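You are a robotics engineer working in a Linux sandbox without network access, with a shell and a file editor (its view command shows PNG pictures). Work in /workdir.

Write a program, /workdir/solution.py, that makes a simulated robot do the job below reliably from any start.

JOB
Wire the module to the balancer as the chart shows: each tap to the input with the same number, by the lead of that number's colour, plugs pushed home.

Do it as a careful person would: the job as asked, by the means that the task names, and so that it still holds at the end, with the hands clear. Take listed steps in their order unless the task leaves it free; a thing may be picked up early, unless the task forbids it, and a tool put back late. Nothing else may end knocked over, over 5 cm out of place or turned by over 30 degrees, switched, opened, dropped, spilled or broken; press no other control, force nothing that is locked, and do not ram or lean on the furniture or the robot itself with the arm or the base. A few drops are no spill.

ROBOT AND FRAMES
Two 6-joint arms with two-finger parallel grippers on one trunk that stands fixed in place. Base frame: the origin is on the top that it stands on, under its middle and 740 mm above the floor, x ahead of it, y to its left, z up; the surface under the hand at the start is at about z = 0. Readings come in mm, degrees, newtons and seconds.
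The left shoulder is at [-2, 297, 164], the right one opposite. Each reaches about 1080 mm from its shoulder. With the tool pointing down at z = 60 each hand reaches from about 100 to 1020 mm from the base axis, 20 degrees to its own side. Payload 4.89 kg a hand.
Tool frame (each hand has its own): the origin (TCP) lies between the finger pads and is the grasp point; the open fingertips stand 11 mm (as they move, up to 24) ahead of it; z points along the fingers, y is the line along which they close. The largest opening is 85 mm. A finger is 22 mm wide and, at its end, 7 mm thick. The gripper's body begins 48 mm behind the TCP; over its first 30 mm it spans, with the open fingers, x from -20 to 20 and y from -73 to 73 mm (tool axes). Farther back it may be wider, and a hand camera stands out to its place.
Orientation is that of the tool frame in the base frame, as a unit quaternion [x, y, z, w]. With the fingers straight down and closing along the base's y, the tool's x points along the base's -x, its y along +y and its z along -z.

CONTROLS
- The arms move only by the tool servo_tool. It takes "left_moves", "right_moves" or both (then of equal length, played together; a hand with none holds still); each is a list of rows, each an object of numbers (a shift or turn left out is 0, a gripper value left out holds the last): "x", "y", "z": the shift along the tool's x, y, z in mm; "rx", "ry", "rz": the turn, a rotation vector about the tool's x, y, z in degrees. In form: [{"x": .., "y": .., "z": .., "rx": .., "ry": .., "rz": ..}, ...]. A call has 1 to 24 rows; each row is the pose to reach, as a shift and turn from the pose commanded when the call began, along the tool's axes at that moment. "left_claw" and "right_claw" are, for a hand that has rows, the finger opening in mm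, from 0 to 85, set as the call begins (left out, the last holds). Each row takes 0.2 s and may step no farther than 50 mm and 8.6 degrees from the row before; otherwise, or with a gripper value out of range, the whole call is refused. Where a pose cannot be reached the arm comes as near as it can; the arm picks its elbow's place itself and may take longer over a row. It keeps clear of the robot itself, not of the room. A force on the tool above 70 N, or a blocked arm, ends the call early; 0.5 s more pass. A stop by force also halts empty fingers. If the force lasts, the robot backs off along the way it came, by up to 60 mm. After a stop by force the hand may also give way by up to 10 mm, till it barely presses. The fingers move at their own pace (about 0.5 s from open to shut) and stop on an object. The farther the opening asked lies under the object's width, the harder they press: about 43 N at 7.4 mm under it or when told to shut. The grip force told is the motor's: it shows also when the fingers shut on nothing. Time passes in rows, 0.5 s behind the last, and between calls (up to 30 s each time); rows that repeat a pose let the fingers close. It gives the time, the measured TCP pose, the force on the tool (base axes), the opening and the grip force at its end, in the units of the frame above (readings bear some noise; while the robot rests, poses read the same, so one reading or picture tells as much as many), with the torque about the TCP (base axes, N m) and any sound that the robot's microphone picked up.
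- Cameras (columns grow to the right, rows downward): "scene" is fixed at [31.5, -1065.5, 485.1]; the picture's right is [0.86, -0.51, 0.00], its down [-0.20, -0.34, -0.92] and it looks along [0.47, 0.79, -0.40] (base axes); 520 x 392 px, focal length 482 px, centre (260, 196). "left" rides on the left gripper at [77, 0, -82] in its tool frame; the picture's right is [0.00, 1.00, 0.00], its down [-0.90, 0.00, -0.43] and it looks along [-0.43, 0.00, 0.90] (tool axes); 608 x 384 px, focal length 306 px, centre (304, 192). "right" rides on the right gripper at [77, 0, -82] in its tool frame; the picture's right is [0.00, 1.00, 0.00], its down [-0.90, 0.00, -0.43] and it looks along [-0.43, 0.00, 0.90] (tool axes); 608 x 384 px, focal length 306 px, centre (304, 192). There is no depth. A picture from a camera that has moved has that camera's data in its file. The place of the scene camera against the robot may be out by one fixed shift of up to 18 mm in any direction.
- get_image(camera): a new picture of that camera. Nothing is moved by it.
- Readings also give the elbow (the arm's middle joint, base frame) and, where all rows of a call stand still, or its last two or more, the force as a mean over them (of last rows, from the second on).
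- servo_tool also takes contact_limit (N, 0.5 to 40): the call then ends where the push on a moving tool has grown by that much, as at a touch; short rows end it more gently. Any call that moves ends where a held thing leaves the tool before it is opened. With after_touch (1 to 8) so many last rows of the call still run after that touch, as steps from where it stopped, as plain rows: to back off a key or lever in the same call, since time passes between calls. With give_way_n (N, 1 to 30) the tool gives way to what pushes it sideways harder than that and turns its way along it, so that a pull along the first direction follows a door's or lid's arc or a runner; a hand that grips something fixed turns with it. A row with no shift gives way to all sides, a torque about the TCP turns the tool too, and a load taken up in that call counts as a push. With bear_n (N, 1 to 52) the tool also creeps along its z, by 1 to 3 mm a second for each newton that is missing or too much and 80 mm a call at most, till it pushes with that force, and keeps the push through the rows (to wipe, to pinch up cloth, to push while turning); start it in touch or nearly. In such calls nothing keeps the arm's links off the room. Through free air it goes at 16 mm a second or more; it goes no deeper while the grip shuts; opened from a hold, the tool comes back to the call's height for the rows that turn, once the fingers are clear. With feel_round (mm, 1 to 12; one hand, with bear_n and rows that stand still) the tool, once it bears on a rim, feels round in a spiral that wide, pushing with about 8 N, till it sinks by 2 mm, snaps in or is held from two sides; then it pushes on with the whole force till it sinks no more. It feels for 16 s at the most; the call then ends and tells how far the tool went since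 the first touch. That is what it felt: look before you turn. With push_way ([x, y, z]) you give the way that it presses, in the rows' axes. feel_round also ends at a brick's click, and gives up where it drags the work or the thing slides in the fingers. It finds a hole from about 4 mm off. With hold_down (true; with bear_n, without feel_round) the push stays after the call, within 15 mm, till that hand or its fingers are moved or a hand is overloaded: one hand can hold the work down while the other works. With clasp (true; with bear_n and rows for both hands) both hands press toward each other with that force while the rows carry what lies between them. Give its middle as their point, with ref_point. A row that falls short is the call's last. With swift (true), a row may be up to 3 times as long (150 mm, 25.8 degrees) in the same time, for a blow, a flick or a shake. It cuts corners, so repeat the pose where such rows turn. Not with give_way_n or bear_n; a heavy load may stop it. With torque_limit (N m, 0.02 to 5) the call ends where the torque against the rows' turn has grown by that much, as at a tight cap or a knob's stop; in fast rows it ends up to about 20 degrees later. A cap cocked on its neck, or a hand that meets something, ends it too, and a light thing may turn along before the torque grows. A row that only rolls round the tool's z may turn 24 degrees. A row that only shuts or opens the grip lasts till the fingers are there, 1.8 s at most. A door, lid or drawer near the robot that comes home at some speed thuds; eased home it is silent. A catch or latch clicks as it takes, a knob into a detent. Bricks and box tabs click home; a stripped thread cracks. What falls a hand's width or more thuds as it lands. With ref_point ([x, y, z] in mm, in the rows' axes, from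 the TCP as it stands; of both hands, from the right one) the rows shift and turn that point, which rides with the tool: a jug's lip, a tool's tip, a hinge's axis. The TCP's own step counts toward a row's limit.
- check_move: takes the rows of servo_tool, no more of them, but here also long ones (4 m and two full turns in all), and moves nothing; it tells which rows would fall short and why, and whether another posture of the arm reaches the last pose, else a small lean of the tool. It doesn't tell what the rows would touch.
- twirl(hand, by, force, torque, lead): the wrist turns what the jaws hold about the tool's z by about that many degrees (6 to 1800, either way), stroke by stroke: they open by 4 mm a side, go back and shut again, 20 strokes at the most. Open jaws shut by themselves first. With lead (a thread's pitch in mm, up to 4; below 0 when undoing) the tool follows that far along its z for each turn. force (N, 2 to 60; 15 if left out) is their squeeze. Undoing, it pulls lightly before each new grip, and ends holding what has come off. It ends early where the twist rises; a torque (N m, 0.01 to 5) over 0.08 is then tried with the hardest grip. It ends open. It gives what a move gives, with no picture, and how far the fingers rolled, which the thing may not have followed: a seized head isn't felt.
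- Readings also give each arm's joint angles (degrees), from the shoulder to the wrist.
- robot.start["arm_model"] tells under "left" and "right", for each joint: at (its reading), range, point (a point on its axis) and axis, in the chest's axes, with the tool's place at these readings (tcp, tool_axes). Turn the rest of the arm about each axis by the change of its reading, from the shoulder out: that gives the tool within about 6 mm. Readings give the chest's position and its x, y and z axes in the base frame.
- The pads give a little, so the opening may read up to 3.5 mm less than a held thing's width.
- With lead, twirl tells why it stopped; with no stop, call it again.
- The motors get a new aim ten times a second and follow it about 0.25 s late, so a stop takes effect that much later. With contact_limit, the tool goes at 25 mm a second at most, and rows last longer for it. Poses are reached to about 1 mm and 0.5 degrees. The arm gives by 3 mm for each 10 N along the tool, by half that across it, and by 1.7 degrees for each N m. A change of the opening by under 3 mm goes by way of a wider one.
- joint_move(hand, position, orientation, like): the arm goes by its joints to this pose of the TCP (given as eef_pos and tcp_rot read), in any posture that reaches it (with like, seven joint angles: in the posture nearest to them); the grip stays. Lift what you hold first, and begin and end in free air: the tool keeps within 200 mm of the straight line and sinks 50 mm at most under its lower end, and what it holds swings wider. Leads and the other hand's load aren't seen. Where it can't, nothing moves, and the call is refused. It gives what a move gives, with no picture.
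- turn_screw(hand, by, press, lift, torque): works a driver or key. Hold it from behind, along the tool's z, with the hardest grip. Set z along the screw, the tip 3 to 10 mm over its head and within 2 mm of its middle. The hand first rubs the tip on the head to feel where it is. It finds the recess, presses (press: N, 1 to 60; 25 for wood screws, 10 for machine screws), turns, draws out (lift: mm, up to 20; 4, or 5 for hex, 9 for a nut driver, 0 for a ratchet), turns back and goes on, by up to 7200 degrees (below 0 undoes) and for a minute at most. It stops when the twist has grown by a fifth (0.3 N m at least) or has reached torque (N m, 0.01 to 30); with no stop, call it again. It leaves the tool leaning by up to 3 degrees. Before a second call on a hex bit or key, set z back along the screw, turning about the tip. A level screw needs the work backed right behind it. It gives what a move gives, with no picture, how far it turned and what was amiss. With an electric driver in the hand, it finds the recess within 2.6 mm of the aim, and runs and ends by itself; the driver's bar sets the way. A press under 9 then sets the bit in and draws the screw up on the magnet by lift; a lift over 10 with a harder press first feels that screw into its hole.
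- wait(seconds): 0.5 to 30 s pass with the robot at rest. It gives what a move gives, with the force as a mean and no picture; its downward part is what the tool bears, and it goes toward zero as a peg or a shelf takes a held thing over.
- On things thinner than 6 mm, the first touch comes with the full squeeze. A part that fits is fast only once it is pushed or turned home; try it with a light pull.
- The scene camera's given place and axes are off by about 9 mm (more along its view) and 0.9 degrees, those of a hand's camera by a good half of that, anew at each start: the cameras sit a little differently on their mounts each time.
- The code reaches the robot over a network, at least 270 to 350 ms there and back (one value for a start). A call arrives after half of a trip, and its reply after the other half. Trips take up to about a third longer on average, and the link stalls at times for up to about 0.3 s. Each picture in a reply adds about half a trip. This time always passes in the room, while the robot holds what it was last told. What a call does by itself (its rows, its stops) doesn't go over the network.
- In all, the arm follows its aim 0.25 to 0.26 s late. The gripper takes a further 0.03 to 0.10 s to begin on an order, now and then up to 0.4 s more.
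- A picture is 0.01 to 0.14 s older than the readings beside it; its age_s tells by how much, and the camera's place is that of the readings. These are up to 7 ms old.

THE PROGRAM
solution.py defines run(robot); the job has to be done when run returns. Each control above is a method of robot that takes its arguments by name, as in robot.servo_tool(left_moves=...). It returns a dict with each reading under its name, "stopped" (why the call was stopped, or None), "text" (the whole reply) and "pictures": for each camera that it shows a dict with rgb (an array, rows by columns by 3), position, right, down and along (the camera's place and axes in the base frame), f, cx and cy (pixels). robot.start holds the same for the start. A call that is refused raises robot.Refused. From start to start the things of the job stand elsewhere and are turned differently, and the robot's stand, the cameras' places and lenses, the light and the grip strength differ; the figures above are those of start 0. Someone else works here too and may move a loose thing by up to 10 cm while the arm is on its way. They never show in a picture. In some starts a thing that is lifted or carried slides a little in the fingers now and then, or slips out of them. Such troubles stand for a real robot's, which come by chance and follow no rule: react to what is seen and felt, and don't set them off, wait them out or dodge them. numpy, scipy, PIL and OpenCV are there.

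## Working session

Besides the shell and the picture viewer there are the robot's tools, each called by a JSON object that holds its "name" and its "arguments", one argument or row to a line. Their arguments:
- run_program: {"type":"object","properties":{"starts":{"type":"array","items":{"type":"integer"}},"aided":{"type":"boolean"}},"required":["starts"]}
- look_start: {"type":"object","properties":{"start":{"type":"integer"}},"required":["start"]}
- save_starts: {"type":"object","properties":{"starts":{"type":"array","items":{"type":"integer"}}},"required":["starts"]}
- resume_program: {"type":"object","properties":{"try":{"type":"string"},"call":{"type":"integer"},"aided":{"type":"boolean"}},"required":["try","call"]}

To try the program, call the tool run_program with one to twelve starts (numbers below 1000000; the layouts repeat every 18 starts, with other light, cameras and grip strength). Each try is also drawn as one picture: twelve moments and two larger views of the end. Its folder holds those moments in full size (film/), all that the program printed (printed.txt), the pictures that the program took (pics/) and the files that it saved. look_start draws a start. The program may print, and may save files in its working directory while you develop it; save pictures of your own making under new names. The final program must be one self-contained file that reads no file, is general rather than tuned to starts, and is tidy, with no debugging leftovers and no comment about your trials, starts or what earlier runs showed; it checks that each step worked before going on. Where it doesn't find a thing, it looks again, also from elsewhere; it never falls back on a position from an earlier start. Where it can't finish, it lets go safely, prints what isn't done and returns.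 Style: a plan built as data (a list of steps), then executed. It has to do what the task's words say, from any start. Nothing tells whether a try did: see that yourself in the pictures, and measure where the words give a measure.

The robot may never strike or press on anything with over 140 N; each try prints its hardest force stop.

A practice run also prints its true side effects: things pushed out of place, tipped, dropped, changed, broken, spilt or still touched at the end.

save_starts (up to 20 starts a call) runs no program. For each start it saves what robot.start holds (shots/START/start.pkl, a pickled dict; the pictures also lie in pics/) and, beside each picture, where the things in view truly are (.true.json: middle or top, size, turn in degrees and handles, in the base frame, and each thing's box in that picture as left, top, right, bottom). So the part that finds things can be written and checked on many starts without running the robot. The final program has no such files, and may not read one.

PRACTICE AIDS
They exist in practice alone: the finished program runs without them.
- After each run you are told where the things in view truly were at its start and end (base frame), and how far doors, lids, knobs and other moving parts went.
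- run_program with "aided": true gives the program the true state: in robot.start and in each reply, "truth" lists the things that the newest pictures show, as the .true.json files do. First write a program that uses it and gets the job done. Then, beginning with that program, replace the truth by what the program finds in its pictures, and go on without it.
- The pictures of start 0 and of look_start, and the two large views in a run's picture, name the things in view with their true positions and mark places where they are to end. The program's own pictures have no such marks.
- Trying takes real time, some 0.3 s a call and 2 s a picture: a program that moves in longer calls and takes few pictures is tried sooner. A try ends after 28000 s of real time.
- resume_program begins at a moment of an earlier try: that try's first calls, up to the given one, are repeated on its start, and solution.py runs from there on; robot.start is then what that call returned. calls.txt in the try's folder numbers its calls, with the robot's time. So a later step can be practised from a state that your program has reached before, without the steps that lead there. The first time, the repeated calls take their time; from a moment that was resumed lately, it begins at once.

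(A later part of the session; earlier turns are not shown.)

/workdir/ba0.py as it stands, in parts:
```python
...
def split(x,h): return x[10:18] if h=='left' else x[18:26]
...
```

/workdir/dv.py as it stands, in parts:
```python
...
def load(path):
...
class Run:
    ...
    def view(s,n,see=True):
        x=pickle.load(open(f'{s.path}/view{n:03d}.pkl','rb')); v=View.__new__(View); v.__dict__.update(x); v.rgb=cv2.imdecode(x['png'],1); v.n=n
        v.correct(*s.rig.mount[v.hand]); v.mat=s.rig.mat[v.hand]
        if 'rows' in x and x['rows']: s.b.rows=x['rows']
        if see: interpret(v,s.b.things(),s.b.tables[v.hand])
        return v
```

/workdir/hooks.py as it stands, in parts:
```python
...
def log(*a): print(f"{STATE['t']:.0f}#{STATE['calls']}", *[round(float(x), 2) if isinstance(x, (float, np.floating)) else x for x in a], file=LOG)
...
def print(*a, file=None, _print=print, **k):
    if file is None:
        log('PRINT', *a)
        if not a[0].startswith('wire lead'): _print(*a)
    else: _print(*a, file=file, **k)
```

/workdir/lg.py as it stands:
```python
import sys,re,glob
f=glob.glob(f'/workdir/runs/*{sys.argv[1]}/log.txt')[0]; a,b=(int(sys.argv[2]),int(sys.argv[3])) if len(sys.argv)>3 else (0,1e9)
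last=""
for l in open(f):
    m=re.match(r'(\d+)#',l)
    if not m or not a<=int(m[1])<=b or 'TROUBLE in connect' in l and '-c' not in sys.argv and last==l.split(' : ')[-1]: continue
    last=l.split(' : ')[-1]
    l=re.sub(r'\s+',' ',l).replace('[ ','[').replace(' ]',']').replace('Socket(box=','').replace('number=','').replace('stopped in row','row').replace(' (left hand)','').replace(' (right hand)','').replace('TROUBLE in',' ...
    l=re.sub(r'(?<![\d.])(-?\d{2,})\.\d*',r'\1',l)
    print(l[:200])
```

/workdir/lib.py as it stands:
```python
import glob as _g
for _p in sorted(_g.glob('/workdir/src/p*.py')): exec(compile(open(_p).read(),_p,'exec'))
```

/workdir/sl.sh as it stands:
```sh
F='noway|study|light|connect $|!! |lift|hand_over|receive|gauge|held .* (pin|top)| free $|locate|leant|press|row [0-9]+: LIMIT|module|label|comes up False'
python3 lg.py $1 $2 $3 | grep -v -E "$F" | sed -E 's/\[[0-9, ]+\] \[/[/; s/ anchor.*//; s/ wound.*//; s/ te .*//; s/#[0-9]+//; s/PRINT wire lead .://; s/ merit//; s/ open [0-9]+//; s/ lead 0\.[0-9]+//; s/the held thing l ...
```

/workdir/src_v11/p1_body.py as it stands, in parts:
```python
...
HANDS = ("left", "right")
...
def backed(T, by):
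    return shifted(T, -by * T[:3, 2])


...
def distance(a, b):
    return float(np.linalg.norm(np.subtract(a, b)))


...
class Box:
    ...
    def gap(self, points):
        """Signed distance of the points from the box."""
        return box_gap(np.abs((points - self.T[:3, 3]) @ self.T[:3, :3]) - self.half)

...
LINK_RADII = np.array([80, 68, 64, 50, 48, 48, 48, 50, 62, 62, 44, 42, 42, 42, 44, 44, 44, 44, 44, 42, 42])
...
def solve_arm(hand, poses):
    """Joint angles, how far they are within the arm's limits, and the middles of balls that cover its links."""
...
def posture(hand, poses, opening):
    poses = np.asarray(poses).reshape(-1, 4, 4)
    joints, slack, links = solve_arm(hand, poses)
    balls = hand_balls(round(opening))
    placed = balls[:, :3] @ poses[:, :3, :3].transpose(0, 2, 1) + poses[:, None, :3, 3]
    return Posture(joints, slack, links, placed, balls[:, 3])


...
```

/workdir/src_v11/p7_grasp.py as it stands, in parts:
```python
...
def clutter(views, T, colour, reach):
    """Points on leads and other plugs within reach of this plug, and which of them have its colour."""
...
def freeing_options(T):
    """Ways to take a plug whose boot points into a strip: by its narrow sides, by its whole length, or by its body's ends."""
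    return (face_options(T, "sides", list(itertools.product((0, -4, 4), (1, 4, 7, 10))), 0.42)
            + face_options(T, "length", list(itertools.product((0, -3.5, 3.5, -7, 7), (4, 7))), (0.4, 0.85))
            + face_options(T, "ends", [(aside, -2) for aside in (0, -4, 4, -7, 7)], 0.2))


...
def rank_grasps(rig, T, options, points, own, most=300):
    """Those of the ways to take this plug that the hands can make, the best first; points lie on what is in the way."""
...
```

```bash
cd /workdir && sed -n 36,82p src/p5_bench.py && cat hooks.py && sed -n 1,60p src/p6_plug.py
```

```text
    def try_looks(self, hand, poses):
        """Pictures from those of the poses that the hand can get to."""
        views = []
        for T in poses:
            try:
                views.append(self.look(hand, T))
            except Trouble:
                continue
        return views

    def sockets(self, name):
        return socket_places(self.rows[name], SOCKET_TOP[name])

    def seated(self, socket, yaw=0.0, row=None):
        """The pose of a plug that is home in this socket; its boot is turned outward by the yaw from the other box."""
        row, front = self.rows[socket.box] if row is None else row, socket.box == "balancer"
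        yaw = (yaw if front == (socket.number < 4) else -yaw) + np.degrees(row[2]) + 180 * front
        return pose(socket_places(row, SOCKET_TOP[socket.box])[socket.number] + UP * BODY[2], turn(UP, yaw) @ DOWN)

    def boot_has_room(self, socket, yaw):
        tip = carry(self.seated(socket, yaw), [24, 0, 0])
        return np.linalg.norm((self.sockets(socket.box) - tip)[:, :2], axis=1).min() > 17

    def strips(self):
        base = on_floor(self.rows["balancer"])
        return [Box(base @ pose([x, y, 12]), [42, 168, 24]) for x in (-15, 205) for y in (-280, 280)]

    def holes(self):
        return np.vstack([carry(strip.T, [[0, y, 12] for y in (-63, -21, 21, 63)]) for strip in self.strips()])

    def things(self):
        """Boxes for all that stands on the bench."""
        module, base = on_floor(self.rows["module"]), on_floor(self.rows["balancer"])
        things = [Box(module @ pose([14, 0, 50]), [102, 256, 100], ("black", "yellow", "blue", "white")),
                  Box(base @ pose([-5, 0, 27.5]), [80, 278, 55], ("white",))]
        things += self.strips() + [Box(base @ pose([2, y, 2]), [22, 22, 5], ("white", "black")) for y in (-153, 153)]
        things += [Box(base @ pose([590, 0, 30]), [90, 2000, 60], COLOURS),
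                   Box(base @ pose([200, 800, 0]), [2000, 80, 2], COLOURS)]
        if self.chart is not None:
            things += [Box(self.board() @ pose([0, 150, -20]), [CHART_WIDTH + 6, 306, 44], COLOURS),
                       Box(self.chart @ pose([110, 0, 5]), [190, CHART_WIDTH + 10, 10], COLOURS)]
        return things

    def board(self):
        """The chart's face: x to the reader's right, y up the board, from the middle of its lower edge."""
        return self.chart @ pose(axes=turn([0, 1, 0], CHART_LEAN) @ frame([-1, 0, 0], np.array([0.0, -1.0, 0.0])))


import pickle, time, sys, re
LIMIT = 3200
np.set_printoptions(precision=1, suppress=True, linewidth=200)
LOG = open('log.txt', 'w', buffering=1); STATE = dict(t=0, truth=[], n=0, calls=0, tag='')
def log(*a): print(f"{STATE['t']:.0f}#{STATE['calls']}", *[round(float(x), 2) if isinstance(x, (float, np.floating)) else x for x in a], file=LOG)
def pack(v, tag):
    d = {k: x for k, x in v.__dict__.items() if k not in ('shares', 'known_depth', 'faces', 'rgb')}; d['png'] = cv2.imencode('.png', v.rgb)[1]; d['tag'] = tag; return d
class Spy:
    def __init__(s, robot): s.robot, s.start, s.Refused = robot, robot.start, robot.Refused
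    def __getattr__(s, name):
        def call(**k):
            r = getattr(s.robot, name)(**k); STATE['calls'] += 1; STATE['t'] = r.get('t', STATE['t']); STATE['snaps'] = STATE.get('snaps', 0) + sum(l.count('snap') for l in r['text'].split('\n') if l.startswith('heard'))
            if r.get('truth'): STATE['truth'] = r['truth']
            if STATE['t'] > LIMIT: raise TimeoutError
            extra = [l[:230] for l in r['text'].split('\n') if l and not l.startswith(('t:', 'left_', 'right_', 'chest', 'stops so', 'hardest', 'left joints', 'right joints'))]
            if 'out of reach' in r['text']:
                with open('reach.pkl', 'ab') as f: pickle.dump(dict(t=STATE['t'], text=extra, at={h: pose(r[h + '_eef_pos'], Rotation.from_quat(r[h + '_tcp_rot']).as_matrix()) for h in HANDS}, w={h: r[h + '_grip_width'] for h in HANDS}), f)
            if name != 'get_image' and extra:
                h = 'left' if 'left_moves' in k else 'right'
                log('   .', h[0], np.array(r[h + '_eef_pos']), 'F', r[h + '_wrist_force'], 'w', r[h + '_grip_width'], *[e.replace('the force on the tool changed by as much as was asked', 'LIMIT').split('; the commanded')[0] for e in extra])
            return r
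        return call
def true_near(T, colour):
    c = carry(T, [0, 0, 9]); tr = STATE['truth']; tr = tr if isinstance(tr, list) else tr.get('things', [])
    P = [np.array(x['centre']) for x in tr if x['name'].startswith(colour + ' plug')]
    P = [p - c for p in P if distance(p, c) < 25]
    return ('true-est', P[0]) if P else ()
_look = Bench.look
def look(self, hand, T=None):
    v = _look(self, hand, T); v.n = STATE['n']; STATE['n'] += 1
    with open(f'view{v.n:03d}.pkl', 'wb') as f: pickle.dump(dict(pack(v, STATE['tag']), rows=dict(self.rows), t=STATE['t']), f)
    return v
Bench.look = look
_fit_held = fit_held
def fit_held(views, colour, tool, grip, kind):
    g, q = _fit_held(views, colour, tool, grip, kind)
    log('  held', colour, kind, [v.n for v in views], 'q', q, 'tip moved', carry(g, [0, 0, 34]) - carry(grip, [0, 0, 34]), 'deg', angle_between(g, grip), *true_near(tool @ g, colour))
    with open('fits.pkl', 'ab') as f: pickle.dump(dict(what='held', views=[v.n for v in views], colour=colour, tool=tool, grip=grip, kind=kind, T=tool @ g, q=q), f)
    return g, q
_fit_plug = fit_plug
def fit_plug(views, colour, point, things, strips, holes):
    fit = _fit_plug(views, colour, point, things, strips, holes)
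    log('  fit', colour, [v.n for v in views], fit.T[:3, 3], 'q', fit.quality, 'lead', fit.lead, 'pin z', fit.T[2, 2], 'boot z', fit.T[2, 0], 'root', min(s.gap(carry(fit.T, LEAD_ROOT)) for s in strips), *true_near(fit.T, colour))
    with open('fits.pkl', 'ab') as f: pickle.dump(dict(what='fit', views=[v.n for v in views], colour=colour, point=point, T=fit.T, q=fit.quality), f)
    return fit
_furnish = Bench.furnish
def furnish(self):
    _furnish(self); pickle.dump(dict(rows=self.rows, chart=self.chart, mounts=self.rig.mount, mat=self.rig.mat), open('bench.pkl', 'wb'))
Bench.furnish = furnish
def traced(cls, name, show=lambda *a: ()):
    f = getattr(cls, name)
    def g(self, *a):
        STATE['tag'] = name; log(name, *show(self, *a))
        try: return f(self, *a)
        except Trouble as t: log('  TROUBLE in', name, ':', t); raise
    setattr(cls, name, g)
traced(Job, 'locate', lambda s, l: ('=====', l.colour, [k.box for k in s.open_sockets(l)], 'stuck', l.stuck, 'pinched', l.pinched)); traced(Job, 'connect'); traced(Job, 'free')
traced(Job, 'study', lambda s, l, p: (p,))
traced(Handler, 'seize', lambda s, g, T, c, co, a, st=None: (g.kind, g.hand, 'merit', g.merit, 'open', g.opening, 'slant', np.degrees(np.arccos(-g.T[2, 2])), 'wound', int(co.bend), int(wrapped(heading(T) - co.start)), 'anchor', a))
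traced(Handler, 'lift'); traced(Handler, 'work_free', lambda s, k, w: (carry(inverse(k.T), carry(s.plug(), BOOT_END)), w.way, w.twist, w.swung, s.rig.opening[s.hold.hand], 'F', s.rig.force[s.hold.hand]))
traced(Handler, 'receive', lambda s, k, g: (s.plug()[:3, 3],)); traced(Handler, 'tow', lambda s, p, side: (p,)); traced(Bench, 'find_module_again')
_shut = Handler.shut
def shut(self, hand, kind): r = _shut(self, hand, kind); r or log('  shut', hand, kind, self.rig.opening[hand], 'view', self.bench.look(hand).n); return r
_claw = Rig.claw
def claw(self, hand, to):
    r = _claw(self, hand, to)
    if to == 14: log('  light', r, self.squeeze[hand])
    return r
Rig.claw = claw
Handler.shut = shut
_follow = Bench.keep_to_rings
def follow_module(self, views):
    old = self.rows['module'].copy(); r = _follow(self, views); d = (self.rows['module'] - old) * [1, 1, 57.3]
    if not r or np.abs(d).max() > 1: log('  module', r, d)
    return r
Bench.keep_to_rings = follow_module
_label = Bench.label_seen
def label_seen(self, view):
    r = _label(self, view); log('  label', view.n, None if r is None else (r - self.rows['module']) * [1, 1, 57.3]); return r
Bench.label_seen = label_seen
_travel = Rig.travel
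def travel(self, hand, goal, claw=None):
    try: return _travel(self, hand, goal, claw)
    except NoWay:
        if hand in self.loads or self.loads:
            log('  noway', hand, goal[:3, 3], 'from', self.aim[hand][:3, 3])
            with open('noway.pkl', 'ab') as f: pickle.dump(dict(t=STATE['t'], hand=hand, goal=goal, claw=claw, aim=dict(self.aim), opening=dict(self.opening), loads={h: tuple(l) for h, l in self.loads.items()}), f)
        raise
Rig.travel = travel
traced(Handler, 'hand_over'); traced(Handler, 'insert', lambda s, k: (k,)); traced(Handler, 'put_down', lambda s, p, o: (p,)); traced(Handler, 'give_up')
_press = Handler.press
def press(self, k): r = _press(self, k); log('press', k, r, 'HIGH' if r > HOME_WITHIN else 'MISSING' if r < -3.5 else ''); return r
Handler.press = press
_push = Handler.push_in
def push_in(self, home): n = STATE['snaps']; _push(self, home); log('  pushed', self.height(home), 'snap', STATE['snaps'] - n, 'F', self.rig.force[self.hold.hand][2], 'boot', int(heading(home)), 'winding', int(self.hold.winding(self.rig.at[self.hold.hand])[0]), 'view', self.bench.look(self.hold.hand).n if self.height(home) > HOME_WITHIN else '')
_gauge = Handler.gauge
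def gauge(self, k, home): g = self.hold.grip; r = _gauge(self, k, home); log('  gauge', r, (self.hold.grip - g)[2, 3]); return r
Handler.gauge = gauge
_up = Handler.comes_up
def comes_up(self, w, f): r = _up(self, w, f); log('  comes up', r, 'w', self.rig.opening[self.hold.hand]); return r
Handler.comes_up = comes_up
Handler.push_in = push_in
_run = run
def run(robot):
    try: _run(Spy(robot))
    except TimeoutError: print('dev time limit')
    finally: import resource; log('cpu', time.process_time(), 'MB', resource.getrusage(0).ru_maxrss // 1000)
def print(*a, file=None, _print=print, **k):
    if file is None:
        log('PRINT', *a)
        if not a[0].startswith('wire lead'): _print(*a)
    else: _print(*a, file=file, **k)


# ---------------------------------------------------------------- plugs

# A plug's frame: the origin is in the middle of its body, z runs along the pin and x along the lead's boot.
BODY = np.array([7.5, 6.5, 16.0])
PIN_LENGTH, PIN_TIP, BOOT_AT = 18.0, 34.0, 8.0
PIN_POINTS = np.array([[0, 0, z] for z in np.linspace(18, 32.5, 6)])
BOOT_POINTS = np.array([[x, 0, BOOT_AT] for x in np.linspace(9, 21.5, 6)])
LEAD_ROOT, BOOT_END = np.array([17.0, 0.0, BOOT_AT]), np.array([20.0, 0.0, BOOT_AT])
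OUTLINE = np.vstack([Box(np.eye(4), 2 * BODY - 1.4).corners(), LEAD_ROOT, UP * PIN_TIP])
LOOK_ALIKE_TURNS = [pose(axes=turn([1, 0, 0], flip) @ turn(UP, roll)) for flip in (0, 180) for roll in (0, 90, 180, 270)]


def body_samples():
    """Points on the three faces and nine edges that an eye on the plug's positive side sees, with axis and extent."""
    cells = [(np.arange(count) + 0.5) / count * 2 - 1 for count in (4, 4, 8)]
    faces, edges = [], []
    for axis in range(3):
        grid = list(itertools.product(*(cells[k] if k != axis else [1] for k in range(3))))
        area = 4 * BODY.prod() / BODY[axis] / len(grid)
        faces += [(*np.multiply(point, BODY - 0.3), axis, area) for point in grid]
        for signs in ((1, 1), (1, -1), (-1, 1)):
            length = 1.7 * BODY[axis] / len(cells[axis]) * (0.5 if signs == (1, 1) else 1)
            edges += [(*np.insert(np.array(signs, float), axis, 0.85 * t) * (BODY - 0.45), axis, length) for t in cells[axis]]
    return np.array(faces), np.array(edges)


FACE_SAMPLES, EDGE_SAMPLES = body_samples()


class Patch:
    """The part of a view round a point, made ready for scoring poses of a plug of one colour."""

    SIZE, SCALE, DIRECTIONS = 240, 2.0, 12

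    def __init__(self, view, colour, point):
        self.view = view
        self.zoom = self.SCALE * view.depth(point) / view.f
        self.origin = self.SIZE / 2 - self.zoom * view.project(point)
        warp = np.column_stack([np.eye(2) * self.zoom, self.origin])

        def cut(image, outside=0.0, flags=cv2.INTER_LINEAR):
            return cv2.warpAffine(image.astype(np.float32), warp, (self.SIZE,) * 2, flags=flags, borderValue=outside)

        self.known_depth = cut(np.minimum(view.known_depth, 1e4), flags=cv2.INTER_NEAREST)
        red, green, blue = np.log(cut(view.rgb * (MAT_PAINT / view.mat), tuple(MAT_PAINT)) + 0.04).transpose(2, 0, 1)
        gold = np.clip(((red + green) / 2 - blue - 0.05) / 0.5, 0, 1) * np.exp(-np.maximum(np.abs(red - green - 0.15) - 0.15, 0) * 6)
        regions = [cut(evidence(view, colour)), gold]
        self.regions = {blur: [cv2.GaussianBlur(region, (0, 0), blur * self.SCALE * k) for region, k in zip(regions, (1, 0.55))]
                        for blur in (2.4, 1.1)}
        light = cv2.GaussianBlur(cut(np.log(view.rgb + 20.0), (4.5,) * 3), (0, 0), 0.6 * self.SCALE)
        across, down = (cv2.Sobel(light, -1, *order) * (self.SCALE / 8) for order in ((1, 0), (0, 1)))
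        angles = np.arange(self.DIRECTIONS) * np.pi / self.DIRECTIONS
        slopes = np.array([np.linalg.norm(np.cos(a) * down - np.sin(a) * across, axis=2) for a in angles], np.float32)
        slopes = np.maximum(slopes - np.roll(slopes, self.DIRECTIONS // 2, axis=0), 0)
        self.edges = (slopes / (slopes + 0.07)).reshape(-1, self.SIZE)

    def score(self, poses, blur, pin=1.0):
        """How well each pose fits, and what a perfect fit would get; both in square mm of the plug's outline."""
```

```bash
cd /workdir; cat dv.py | head -60; grep -n "lean" runs/034_start55/log.txt | head -8 | cut -c1-330; grep -n "lean" runs/034_start56/log.txt | head -4 | cut -c1-330; grep -h "^[0-9#]* press" runs/034_start*/log.txt | awk '{print $(NF-1), $NF}' | tr '\n' ';' | cut -c1-1500
```

```text
from lib import *
import pickle
def load(path):
    d=pickle.load(open(path,'rb')); vs=[]
    for x in d['views']:
        v=View.__new__(View); v.__dict__.update(x); vs.append(v)
        if 'png' in x: v.rgb=cv2.imdecode(x['png'],1)
    for h in HANDS:
        m=[np.median(v.rgb[:240:4,::4],axis=(0,1)) for v in vs[:13] if v.hand==h]
        for v in vs:
            if v.hand==h and not hasattr(v,'mat'): v.mat=np.median(m,axis=0)
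    d['views']=vs; return d
def sheet(ims,out,cols,sc=1,labels=None):
    ims=[cv2.resize(np.ascontiguousarray(i),None,fx=sc,fy=sc,interpolation=cv2.INTER_CUBIC if sc>1 else cv2.INTER_AREA) for i in ims]
    H=max(i.shape[0] for i in ims);W=max(i.shape[1] for i in ims)
    rows=(len(ims)+cols-1)//cols
    M=np.zeros((rows*H,cols*W,3),np.uint8)
    for k,i in enumerate(ims):
        if i.ndim==2: i=np.dstack([i]*3)
        i=i.copy()
        if labels: cv2.putText(i,str(labels[k]),(3,12),0,0.4,(255,0,255),1)
        M[k//cols*H:k//cols*H+i.shape[0],k%cols*W:k%cols*W+i.shape[1]]=i
    cv2.imwrite(out,M[...,::-1])
def ortho(v,x0,x1,y0,y1,z,res=1.0,grid=50):
    xs=np.arange(x1,x0,-res); ys=np.arange(y1,y0,-res)
    X,Y=np.meshgrid(xs,ys,indexing='ij')
    p=v.project(np.dstack([X,Y,np.full_like(X,z)])).astype(np.float32)
    im=cv2.remap(v.rgb,p[...,0],p[...,1],cv2.INTER_CUBIC)
    if grid:
        for x in range(int(np.ceil(x0/grid))*grid,int(x1),grid):
            r=int((x1-x)/res); im[min(r,len(xs)-1),::4]=(255,0,0); cv2.putText(im,str(x),(0,r),0,0.35,(255,255,0),1)
        for y in range(int(np.ceil(y0/grid))*grid,int(y1),grid):
            c=int((y1-y)/res); im[::4,min(c,len(ys)-1)]=(255,0,0); cv2.putText(im,str(y),(c,im.shape[0]-3),0,0.35,(255,255,0),1)
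    return im
def draw_box(im,v,b,col=(255,0,255),sc=1):
    c=b.corners()
    for i in range(8):
        for j in range(i+1,8):
            if bin(i^j).count('1')==1:
                P=c[i]+np.linspace(0,1,12)[:,None]*(c[j]-c[i]); P=P[v.depth(P)>20]
                if len(P)>1: cv2.polylines(im,[np.round(((v.project(P)+.5)*sc-.5)*16).astype(np.int32)],False,col,1,cv2.LINE_AA,4)
import json,glob
def truth(s):
    out=[]
    for f in sorted(glob.glob(f'/workdir/shots/{s%18}/pics/*.true.json')):
        t=json.load(open(f)); t=t if isinstance(t,list) else t['things']
        for x in t:
            if 'plug' in x['name'] and not any(distance(x['centre'],o['centre'])<3 for o in out): out.append(x)
    return out
def scatter(sets,xr,yr,size=600,step=(.1,.1)):
    im=np.full((size,size,3),235,np.uint8)
    fx=lambda x:((x-xr[0])/(xr[1]-xr[0])*(size-1)); fy=lambda y:((yr[1]-y)/(yr[1]-yr[0])*(size-1))
    for x in np.arange(np.ceil(xr[0]/step[0])*step[0],xr[1],step[0]): im[:,int(fx(x))]=200; cv2.putText(im,f'{x:.2g}' if abs(x)>1e-6 else '0',(int(fx(x)),size-3),0,.35,(0,0,0))
    for y in np.arange(np.ceil(yr[0]/step[1])*step[1],yr[1],step[1]): im[int(fy(y))]=200; cv2.putText(im,f'{y:.2g}' if abs(y)>1e-6 else '0',(0,int(fy(y))),0,.35,(0,0,0))
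    for x,y,c in sets:
        X=np.clip(fx(x),0,size-2).astype(int);Y=np.clip(fy(y),0,size-2).astype(int)
        for a in (0,1):
            for b in (0,1): im[Y+a,X+b]=c
    return im
PAINT=dict(black=(0,0,0),brown=(120,70,30),red=(230,0,0),orange=(255,130,0),yellow=(220,220,0),green=(0,170,0),blue=(0,0,255),white=(255,0,255),gold=(0,230,230),mat=(130,160,190),teal=(0,110,110),grey=(140,140,140))
431:2248#1098    . l [ 362.6 -324.    44.4] F [0.0, 0.2, -0.2] w 40.3 the left forearm leant on something, up to 23 N
432:2249#1099    . l [ 363.3 -323.9   44.2] F [-0.3, -0.4, -0.1] w 40.3 the left forearm leant on something, up to 17 N
433:2250#1100    . l [ 364.5 -324.7   43.5] F [0.0, 0.5, 0.1] w 40.3 the left forearm leant on something, up to 20 N
434:2251#1101    . l [ 364.3 -324.3   43.8] F [0.1, -0.5, -0.2] w 40.3 the left forearm leant on something, up to 24 N
435:2252#1102    . l [ 364.1 -324.3   44.3] F [-0.1, -0.6, -0.2] w 40.3 the left forearm leant on something, up to 32 N
436:2253#1103    . l [ 364.2 -324.5   44.4] F [-0.6, -0.1, -0.1] w 40.3 the left forearm leant on something, up to 35 N
437:2255#1104    . l [ 374.6 -327.6   31.5] F [0.0, -0.6, 0.3] w 40.3 the left forearm leant on something, up to 43 N
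438:2256#1105    . l [ 375.  -327.4   32.2] F [-1.0, 0.0, 0.2] w 35.0 the left forearm leant on something, up to 31 N
69:440#212    . l [-167.8  143.3  141.4] F [0.4, -0.8, -0.5] w 85.3 the left upper arm leant on something, up to 136 N stopped in row 4 (left hand): the arm was blocked (upper arm on something outside)
72:449#215    . l [-335.8  185.    93.9] F [1.1, -0.1, 0.4] w 85.3 the left upper arm leant on something, up to 65 N stopped in row 7 (left hand): the arm was blocked (upper arm on something outside)
73:456#216    . l [-170.6  -11.1   83.8] F [-0.6, -0.3, -0.1] w 85.3 the left upper arm leant on something, up to 12 N
number=0) 0.45;number=1) 0.25;number=2) 0.25;number=3) 0.35;number=4) 0.15;number=5) 0.25;number=6) 0.15;number=7) 0.15;number=0) 0.35;number=1) 0.25;number=2) 0.05;number=3) 0.05;number=4) 0.25;number=5) 0.25;number=6) 0.15;number=7) 0.25;number=0) 0.49;number=1) 0.39;number=2) -0.09;number=3) -0.19;number=4) -0.09;number=6) -0.19;number=7) -0.09;number=0) -0.19;number=1) 0.39;number=2) 0.39;number=3) 0.59;number=4) 0.29;number=5) 0.39;number=6) 0.39;number=7) 0.39;number=4) -0.39;number=5) -0.09;number=6) 0.01;number=4) 0.19;number=5) 0.49;number=6) 0.29;number=0) -0.08;number=1) -0.08;number=2) -0.08;number=3) 0.02;number=5) 0.18;number=6) 0.38;number=7) 0.28;number=0) -0.08;number=1) -0.08;number=2) -0.08;number=3) 0.02;number=5) 0.18;number=6) 0.28;number=7) 0.38;number=0) 0.79;number=1) 0.79;number=2) 0.89;number=3) 0.79;2.89 HIGH;number=5) 0.89;number=6) -0.59;number=0) -0.79;number=1) -0.59;number=2) -0.49;number=3) -0.59;number=4) -0.49;number=5) 0.69;number=6) 0.89;number=7) 0.79;number=3) 0.89;2.09 HIGH;number=5) 0.89;number=6) -0.59;number=3) -0.49;number=4) -0.49;number=5) 0.79;number=6) 0.79;number=7) 0.79;number=0) -0.97;number=1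) -0.87;number=2) -1.07;number=3) -0.87;number=4) 0.87;number=5) 0.97;number=6) 0.87;number=7) 0.97;number=0) -0.77;number=1) -0.77;number=2) -0.77;number=3) -0.97;number=4) 0.87;number=5) 0.97;number=6) 0.97;number=7) 0.97;number=0) 0.3;number=1) 0.4;number=2) -0.0;number=3) -0.0;number=4) -0.1;number=5) -0.0;number=6) -0.2;number=7) -
```

```bash
cd /workdir && cat > t53.py <<'E'
from dv import *
import glob
np.set_printoptions(precision=0, suppress=True, linewidth=200)
for s,t0,t1 in ((55,2200,2300),(56,425,470)):
    for f in sorted(glob.glob(f'runs/034_start{s}/view*.pkl')):
        d=pickle.load(open(f,'rb'))
        if t0<d['t']<t1:
            print(s,f[-7:-4],int(d['t']),d['hand'],d['tag'],[k for k in d if k not in('png',)] if 0 else '',solve_arm(d['hand'],d['tool'])[0][0] if 'tool' in d else d.keys())
b=pickle.load(open('runs/034_start55/bench.pkl','rb')); print(b['rows'],b['chart'][:3,3])
# q1 statistics over all views
for h in HANDS:
    q=[]
    for f in glob.glob('runs/034_start*/view*.pkl'):
        d=pickle.load(open(f,'rb'))
        if d['hand']==h: q.append(np.append(solve_arm(h,d['tool'])[0][0],d['tool'][0,3]))
    q=np.array(q); print(h,len(q)); print(np.percentile(q,[0,0.5,2,50,98,99.5,100],axis=0))
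E
python3 t53.py; sh sl.sh 034_start55 2215 2275 | cut -c1-200; grep -h "^[0-9#]* press" runs/034_start71/log.txt runs/034_start67/log.txt runs/034_start59/log.txt| wc -l
```

```text
55 239 2222 right locate  dict_keys(['hand', 'f', 'middle', 'told', 'tools', 'mat', 'T', 'eye', 'n', 'png', 'tag', 'rows', 't'])
55 240 2224 right locate  dict_keys(['hand', 'f', 'middle', 'told', 'tools', 'mat', 'T', 'eye', 'n', 'png', 'tag', 'rows', 't'])
55 241 2228 right study  dict_keys(['hand', 'f', 'middle', 'told', 'tools', 'mat', 'T', 'eye', 'n', 'png', 'tag', 'rows', 't'])
55 242 2231 right study  dict_keys(['hand', 'f', 'middle', 'told', 'tools', 'mat', 'T', 'eye', 'n', 'png', 'tag', 'rows', 't'])
55 243 2234 right study  dict_keys(['hand', 'f', 'middle', 'told', 'tools', 'mat', 'T', 'eye', 'n', 'png', 'tag', 'rows', 't'])
55 244 2279 right locate  dict_keys(['hand', 'f', 'middle', 'told', 'tools', 'mat', 'T', 'eye', 'n', 'png', 'tag', 'rows', 't'])
55 245 2281 right locate  dict_keys(['hand', 'f', 'middle', 'told', 'tools', 'mat', 'T', 'eye', 'n', 'png', 'tag', 'rows', 't'])
55 246 2285 right study  dict_keys(['hand', 'f', 'middle', 'told', 'tools', 'mat', 'T', 'eye', 'n', 'png', 'tag', 'rows', 't'])
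55 247 2288 right study  dict_keys(['hand', 'f', 'middle', 'told', 'tools', 'mat', 'T', 'eye', 'n', 'png', 'tag', 'rows', 't'])
55 248 2291 right study  dict_keys(['hand', 'f', 'middle', 'told', 'tools', 'mat', 'T', 'eye', 'n', 'png', 'tag', 'rows', 't'])
56 073 435 left study  dict_keys(['hand', 'f', 'middle', 'told', 'tools', 'mat', 'T', 'eye', 'n', 'png', 'tag', 'rows', 't'])
56 074 441 left study  dict_keys(['hand', 'f', 'middle', 'told', 'tools', 'mat', 'T', 'eye', 'n', 'png', 'tag', 'rows', 't'])
56 075 455 left study  dict_keys(['hand', 'f', 'middle', 'told', 'tools', 'mat', 'T', 'eye', 'n', 'png', 'tag', 'rows', 't'])
{'module': array([413., -97.,  -0.]), 'balancer': array([224., -51.,   0.])} [538.  -8.   0.]
2234 fit green [393 -331 19] q 0.91 pin z -0.57 boot z 0.08 root -1.84 
2234 seize ends left -0.71 slant 50
2261 work_free [-16 7.7 8.9] [0. 0. 1.] 90 True 32 F [-3.8 3. 2.4] 
2271 . l [416 -319 90] F [0.1, 0.2, -0.1] w 21 row 12: SLIP 
54Traceback (most recent call last):
  File "/workdir/t53.py", line 15, in <module>
    if d['hand']==h: q.append(np.append(solve_arm(h,d['tool'])[0][0],d['tool'][0,3]))
                                                    ~^^^^^^^^
KeyError: 'tool'
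```

```bash
cd /workdir && cat > t53.py <<'E'
from dv import *
import glob
np.set_printoptions(precision=0, suppress=True, linewidth=200)
for n in (73,74,75):
    d=pickle.load(open(f'runs/034_start56/view{n:03d}.pkl','rb')); print(n,solve_arm('left',d['tools']['left'])[0])
for h in HANDS:
    q=[]
    for f in glob.glob('runs/034_start*/view*.pkl'):
        d=pickle.load(open(f,'rb'))
        if d['hand']==h: q.append(np.append(solve_arm(h,d['tools'][h])[0][0],d['tools'][h][0,3]))
    q=np.array(q); print(h,len(q)); print(np.percentile(q,[0,0.5,2,50,98,99.5,100],axis=0))
r=Run('034_start55')
f=[f for f in r.fits if f['what']=='fit' and 241 in f['views']][-1]; T=f['T']; views=[r.view(n) for n in f['views']]
points,own=clutter(views,T,'green',60)
gs=[g for g in rank_grasps(r.rig,T,freeing_options(T),points,own) if g.kind=='ends' and g.hand=='left' and distance(g.T[:3,3],[375,-327.4,32])<6]
for g in gs[:3]:
    p=posture('left',backed(g.T,16),40); print(g.merit,g.T[:3,3],p.joints); print(p.links[0][8:]); 
    print([ (k,int((s.gap(p.links[0])-LINK_RADII).min()),int((s.gap(p.links[0])-LINK_RADII).argmin())) for k,s in enumerate(r.rig.solids)])
E
python3 t53.py; cat runs/034_start55/calls.txt | sed -n '1096,1099p' | cut -c1-200
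```

```text
1096 2243.7 s servo_tool
1097 2245.6 s servo_tool
1098 2247.7 s servo_tool
1099 2248.7 s servo_toolTraceback (most recent call last):
  File "/workdir/t53.py", line 5, in <module>
    d=pickle.load(open(f'runs/034_start56/view{n:03d}.pkl','rb')); print(n,solve_arm('left',d['tools']['left'])[0])
                                                                           ~~~~~~~~~^^^^^^^^^^^^^^^^^^^^^^^^^^^
  File "/workdir/src/p1_body.py", line 145, in solve_arm
    poses = np.asarray(poses).reshape(-1, 4, 4)
            ~~~~~~~~~~^^^^^^^
ValueError: setting an array element with a sequence. The requested array has an inhomogeneous shape after 1 dimensions. The detected shape was (2,) + inhomogeneous part.
```

```bash
cd /workdir && sed -i "s/d\['tools'\]\['left'\]/d['tools']['left'][0]/; s/d\['tools'\]\[h\]/d['tools'][h][0]/g" t53.py && python3 t53.py
```

```text
73 [[118.   3. 121. 113. 110. -61.]]
74 [[106.  -7. 151. 166.  96. -75.]]
75 [[121.  18. 128. 159. 130. -19.]]
left 1658
[[ -65.  -59.   19.   54.   31. -171. -203.]
 [ -44.  -43.   34.   60.   43. -166. -109.]
 [ -30.  -32.   53.   62.   48. -149.  147.]
 [  14.    9.  104.  108.   89.   10.  381.]
 [  72.   49.  154.  169.  114.  156.  594.]
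 [  95.   59.  156.  181.  130.  170.  707.]
 [ 121.   66.  159.  205.  132.  172.  881.]]
right 1698
[[ -81.  -58.   30.   36.   34. -168. -242.]
 [ -71.  -51.   33.   37.   45. -162.   56.]
 [ -55.  -41.   60.   63.   48. -143.  153.]
 [   3.    4.  108.  107.   90.    3.  381.]
 [  71.   40.  155.  170.  124.  145.  602.]
 [  77.   49.  157.  182.  131.  163.  689.]
 [ 127.   60.  158.  202.  132.  172.  887.]]
-0.7053845521093982 [ 375. -327.   32.] [[  69.   53.   84.  173.  128. -116.]]
[[  54.   54.  420.]
 [ 182.  104.  420.]
 [ 202.   53.  363.]
 [ 221.    3.  306.]
 [ 241.  -47.  249.]
 [ 260.  -97.  192.]
 [ 280. -147.  135.]
 [ 298. -140.  135.]
 [ 214. -173.  135.]
 [ 150. -184.  126.]
 [ 172. -267.  204.]
 [ 213. -279.  170.]
 [ 247. -289.  141.]]
[(0, 40, 15), (1, 32, 17), (2, 76, 20), (3, 89, 0), (4, 145, 15), (5, 281, 15), (6, 88, 16), (7, 224, 13), (8, 433, 15), (9, 213, 0), (10, 239, 15), (11, 250, 15), (12, 233, 0)]
-5.105384552109398 [ 378. -326.   34.] [[  69.   53.   84.  173.  128. -116.]]
[[  55.   55.  422.]
 [ 183.  105.  422.]
 [ 203.   55.  365.]
 [ 223.    5.  308.]
 [ 242.  -46.  251.]
 [ 262.  -96.  194.]
 [ 282. -146.  138.]
 [ 300. -139.  138.]
 [ 217. -172.  138.]
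 [ 153. -184.  129.]
 [ 175. -266.  207.]
 [ 216. -278.  172.]
 [ 249. -288.  144.]]
[(0, 39, 15), (1, 34, 17), (2, 79, 20), (3, 89, 0), (4, 146, 15), (5, 280, 15), (6, 90, 16), (7, 225, 13), (8, 431, 15), (9, 213, 0), (10, 238, 15), (11, 249, 15), (12, 233, 0)]
-5.105384552109398 [ 378. -326.   34.] [[ 69.  53.  84. 173. 128.  64.]]
[[  55.   55.  422.]
 [ 183.  105.  422.]
 [ 203.   55.  365.]
 [ 223.    5.  308.]
 [ 242.  -46.  251.]
 [ 262.  -96.  194.]
 [ 282. -146.  138.]
 [ 300. -139.  138.]
 [ 217. -172.  138.]
 [ 153. -184.  129.]
 [ 175. -266.  207.]
 [ 216. -278.  172.]
 [ 249. -288.  144.]]
[(0, 39, 15), (1, 34, 17), (2, 79, 20), (3, 89, 0), (4, 146, 15), (5, 280, 15), (6, 90, 16), (7, 225, 13), (8, 431, 15), (9, 213, 0), (10, 238, 15), (11, 249, 15), (12, 233, 0)]
```

```bash
cd /workdir && sh sl.sh 034_start64 1500 3200 | grep -E "locate|fit white|seize|shut|put_down|PRINT|pushed" | cut -c1-150 | head -70
```

```text
1512 put_down [398 -382 3.] 
1540 fit white [407 -384 6.1] q 0.8 pin z 0.02 boot z -0.11 root 65 
1540 seize lead right -6.43 slant 0.0
1554 put_down [334 -346 3.] 
1584 fit white [324 -357 6.2] q 0.84 pin z 0.01 boot z 0.02 root 27 
1584 seize lead right -5.89 slant 0.0
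1602 put_down [542 -234 3.] 
1641 fit white [520 -219 9.5] q 0.89 pin z 0.24 boot z 0.1 root 29 
1641 seize lead right -6.6 slant 0.0
1659 put_down [554 -290 3.] 
1663 put_down [554 -290 3.] 
1688 fit white [508 -228 17] q 0.75 pin z 0.92 boot z -0.39 root 19 
1688 seize lead right -7.31 slant 0.0
1700 put_down [554 -290 3.] 
1705 put_down [554 -290 3.] 
1732 fit white [519 -240 17] q 0.76 pin z 0.78 boot z -0.63 root 17 
1732 seize pin right -8.23 slant 29
1749 shut right pin 0.0 view 173 
1752  the fingers shut to 0.0 mm 
1768 fit white [511 -246 17] q 0.72 pin z 0.83 boot z -0.56 root 11 
1768 seize sides right 10 slant 50
1796 seize lead left -8.56 slant 0.0
1816 shut left view 184 
1820  the fingers shut to 0.3 mm 
1837 seize body right -6.63 slant 4.74
1851 put_down [370 -294 3.] 
1886 seize pin right -5.81 slant 12
1899 shut right pin 0.1 view 195 
1903  the fingers shut to 0.1 mm 
1920 seize pin left 1.08 slant 0.0
2028 pushed 0.39 snap 1 F 1.2 boot -55 winding -1 view 
2046 seize lead right -5.87 slant 0.0
2059 put_down [334 -298 3.] 
2090 seize lead right -6.02 slant 0.0
2104 put_down [402 -374 3.] 
2133 seize body right -6.33 slant 3.63
2148 put_down [334 -342 3.] 
2178 seize pin left -12 slant 0.0
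2275 pushed 0.11 snap 1 F 2.3 boot -137 winding 43 view 
2294 seize lead right -5.35 slant 0.0
2309 put_down [354 -278 3.] 
2340 seize pin right -2.65 slant 18
2424 pushed 0.2 snap 1 F 0.4 boot -55 winding 69 view 
2450 seize pin left 2.03 slant 0.0
2503 put_down [406 -274 3.] 
2537 seize body right -6.17 slant 2.2
2552 put_down [334 -334 3.] 
2585 seize pin right -7.56 slant 0.82
2680 pushed -0.3 snap 1 F 0.9 boot -137 winding 43 view 
2698 seize top left 3.03 slant 2.25
2781 pushed 0.4 snap 1 F 1.3 boot -55 winding 51 view 
2813 seize lead right -5.85 slant 0.0
2834 put_down [334 -286 3.] 
2873 seize pin right 3.34 slant 0.22
2958 pushed 0.43 snap 1 F 0.3 boot -137 winding 43 view 
3162 seize lead right -7.9 slant 0.0
3176 put_down [374 161 3.] 
3180 put_down [374 161 3.] 
```

```bash
cd /workdir && cat > t54.py <<'E'
import re,glob,pickle,numpy as np,sys
for d in sorted(glob.glob(f'runs/{sys.argv[1]}_start*')):
    b=pickle.load(open(d+'/bench.pkl','rb'))['rows']['balancer']; out=[]; cur=None; last=None
    for l in open(d+'/log.txt'):
        t=int(l.split('#')[0])
        m=re.search(r'locate ===== (\w+) \[(.*?)\]',l)
        if m:
            key=(m[1],m[2].count(','))
            if not cur or cur['key']!=key: cur=dict(key=key,t=t,n=0,p=None); out.append(cur)
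        m=re.search(r' fit \w+ \[.*?\] \[(.*?)\]',l)
        if m: last=np.array(m[1].split(),float)
        if ' seize ' in l and cur:
            cur['n']+=1; cur['t1']=t
            if cur['p'] is None: cur['p']=last-[b[0],b[1],0]
    print(d[-7:], ' '.join(f"{'*' if 15<c['p'][0]<200 and abs(c['p'][1])<250 else ''}{c['key'][0][:3]}({c['p'][0]:.0f},{c['p'][1]:.0f}):{c['n']}" for c in out if c['p'] is not None and (c['n']>2 or 15<c['p'][0]<200 and abs(c['p'][1])<250)))
E
python3 t54.py 034
```

```text
start54 bro(241,281):4 ora(235,227):4 blu(49,-366):4 *gre(80,-138):3
start55 bro(-45,218):4 red(-75,167):6 *red(67,196):3 *ora(41,167):2 blu(-21,-408):3 blu(53,-316):4 gre(168,-277):6 gre(169,-280):8
start56 bla(257,289):6 bla(530,-68):7 *bro(154,239):2 *red(48,217):1 ora(-46,197):3 *ora(67,199):1 *gre(51,-95):4 *gre(111,-199):2 yel(-47,-271):5 yel(-47,-272):5
start57 red(213,162):3 *red(119,152):5 whi(174,-327):4 whi(211,-329):5 blu(257,-427):3 yel(-49,-248):19
start59 *red(34,239):1 *red(121,173):1 whi(-47,-311):8 blu(246,-291):3 whi(-46,-310):6
start61 bro(10,378):7 *red(102,70):4 *red(145,228):1 *ora(114,182):1 gre(247,-173):3 gre(9,-170):4
start64 *red(104,171):1 whi(-48,-308):17 blu(-76,-383):6 blu(46,-306):4 *gre(126,-190):2 gre(-115,-143):3 *ora(166,12):1
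start65 *red(47,183):13 *gre(68,-58):2 *red(102,159):37
start67 bro(9,395):3 *red(46,212):10 *ora(70,193):2 whi(254,-294):3 gre(-27,-182):3 gre(6,-189):7 *gre(154,8):1 *gre(69,-249):2 *yel(56,-90):5 *yel(55,-85):3
start69 *bla(120,239):1 bla(128,290):3 bro(-49,344):3 red(-49,228):4 red(-48,230):5 ora(-82,275):3 *ora(96,196):1 *gre(167,-234):1 red(-48,217):5
start71 bro(32,258):4 red(274,65):4 *ora(144,139):5 whi(233,-307):3 gre(284,-139):3 *gre(130,-130):3
```

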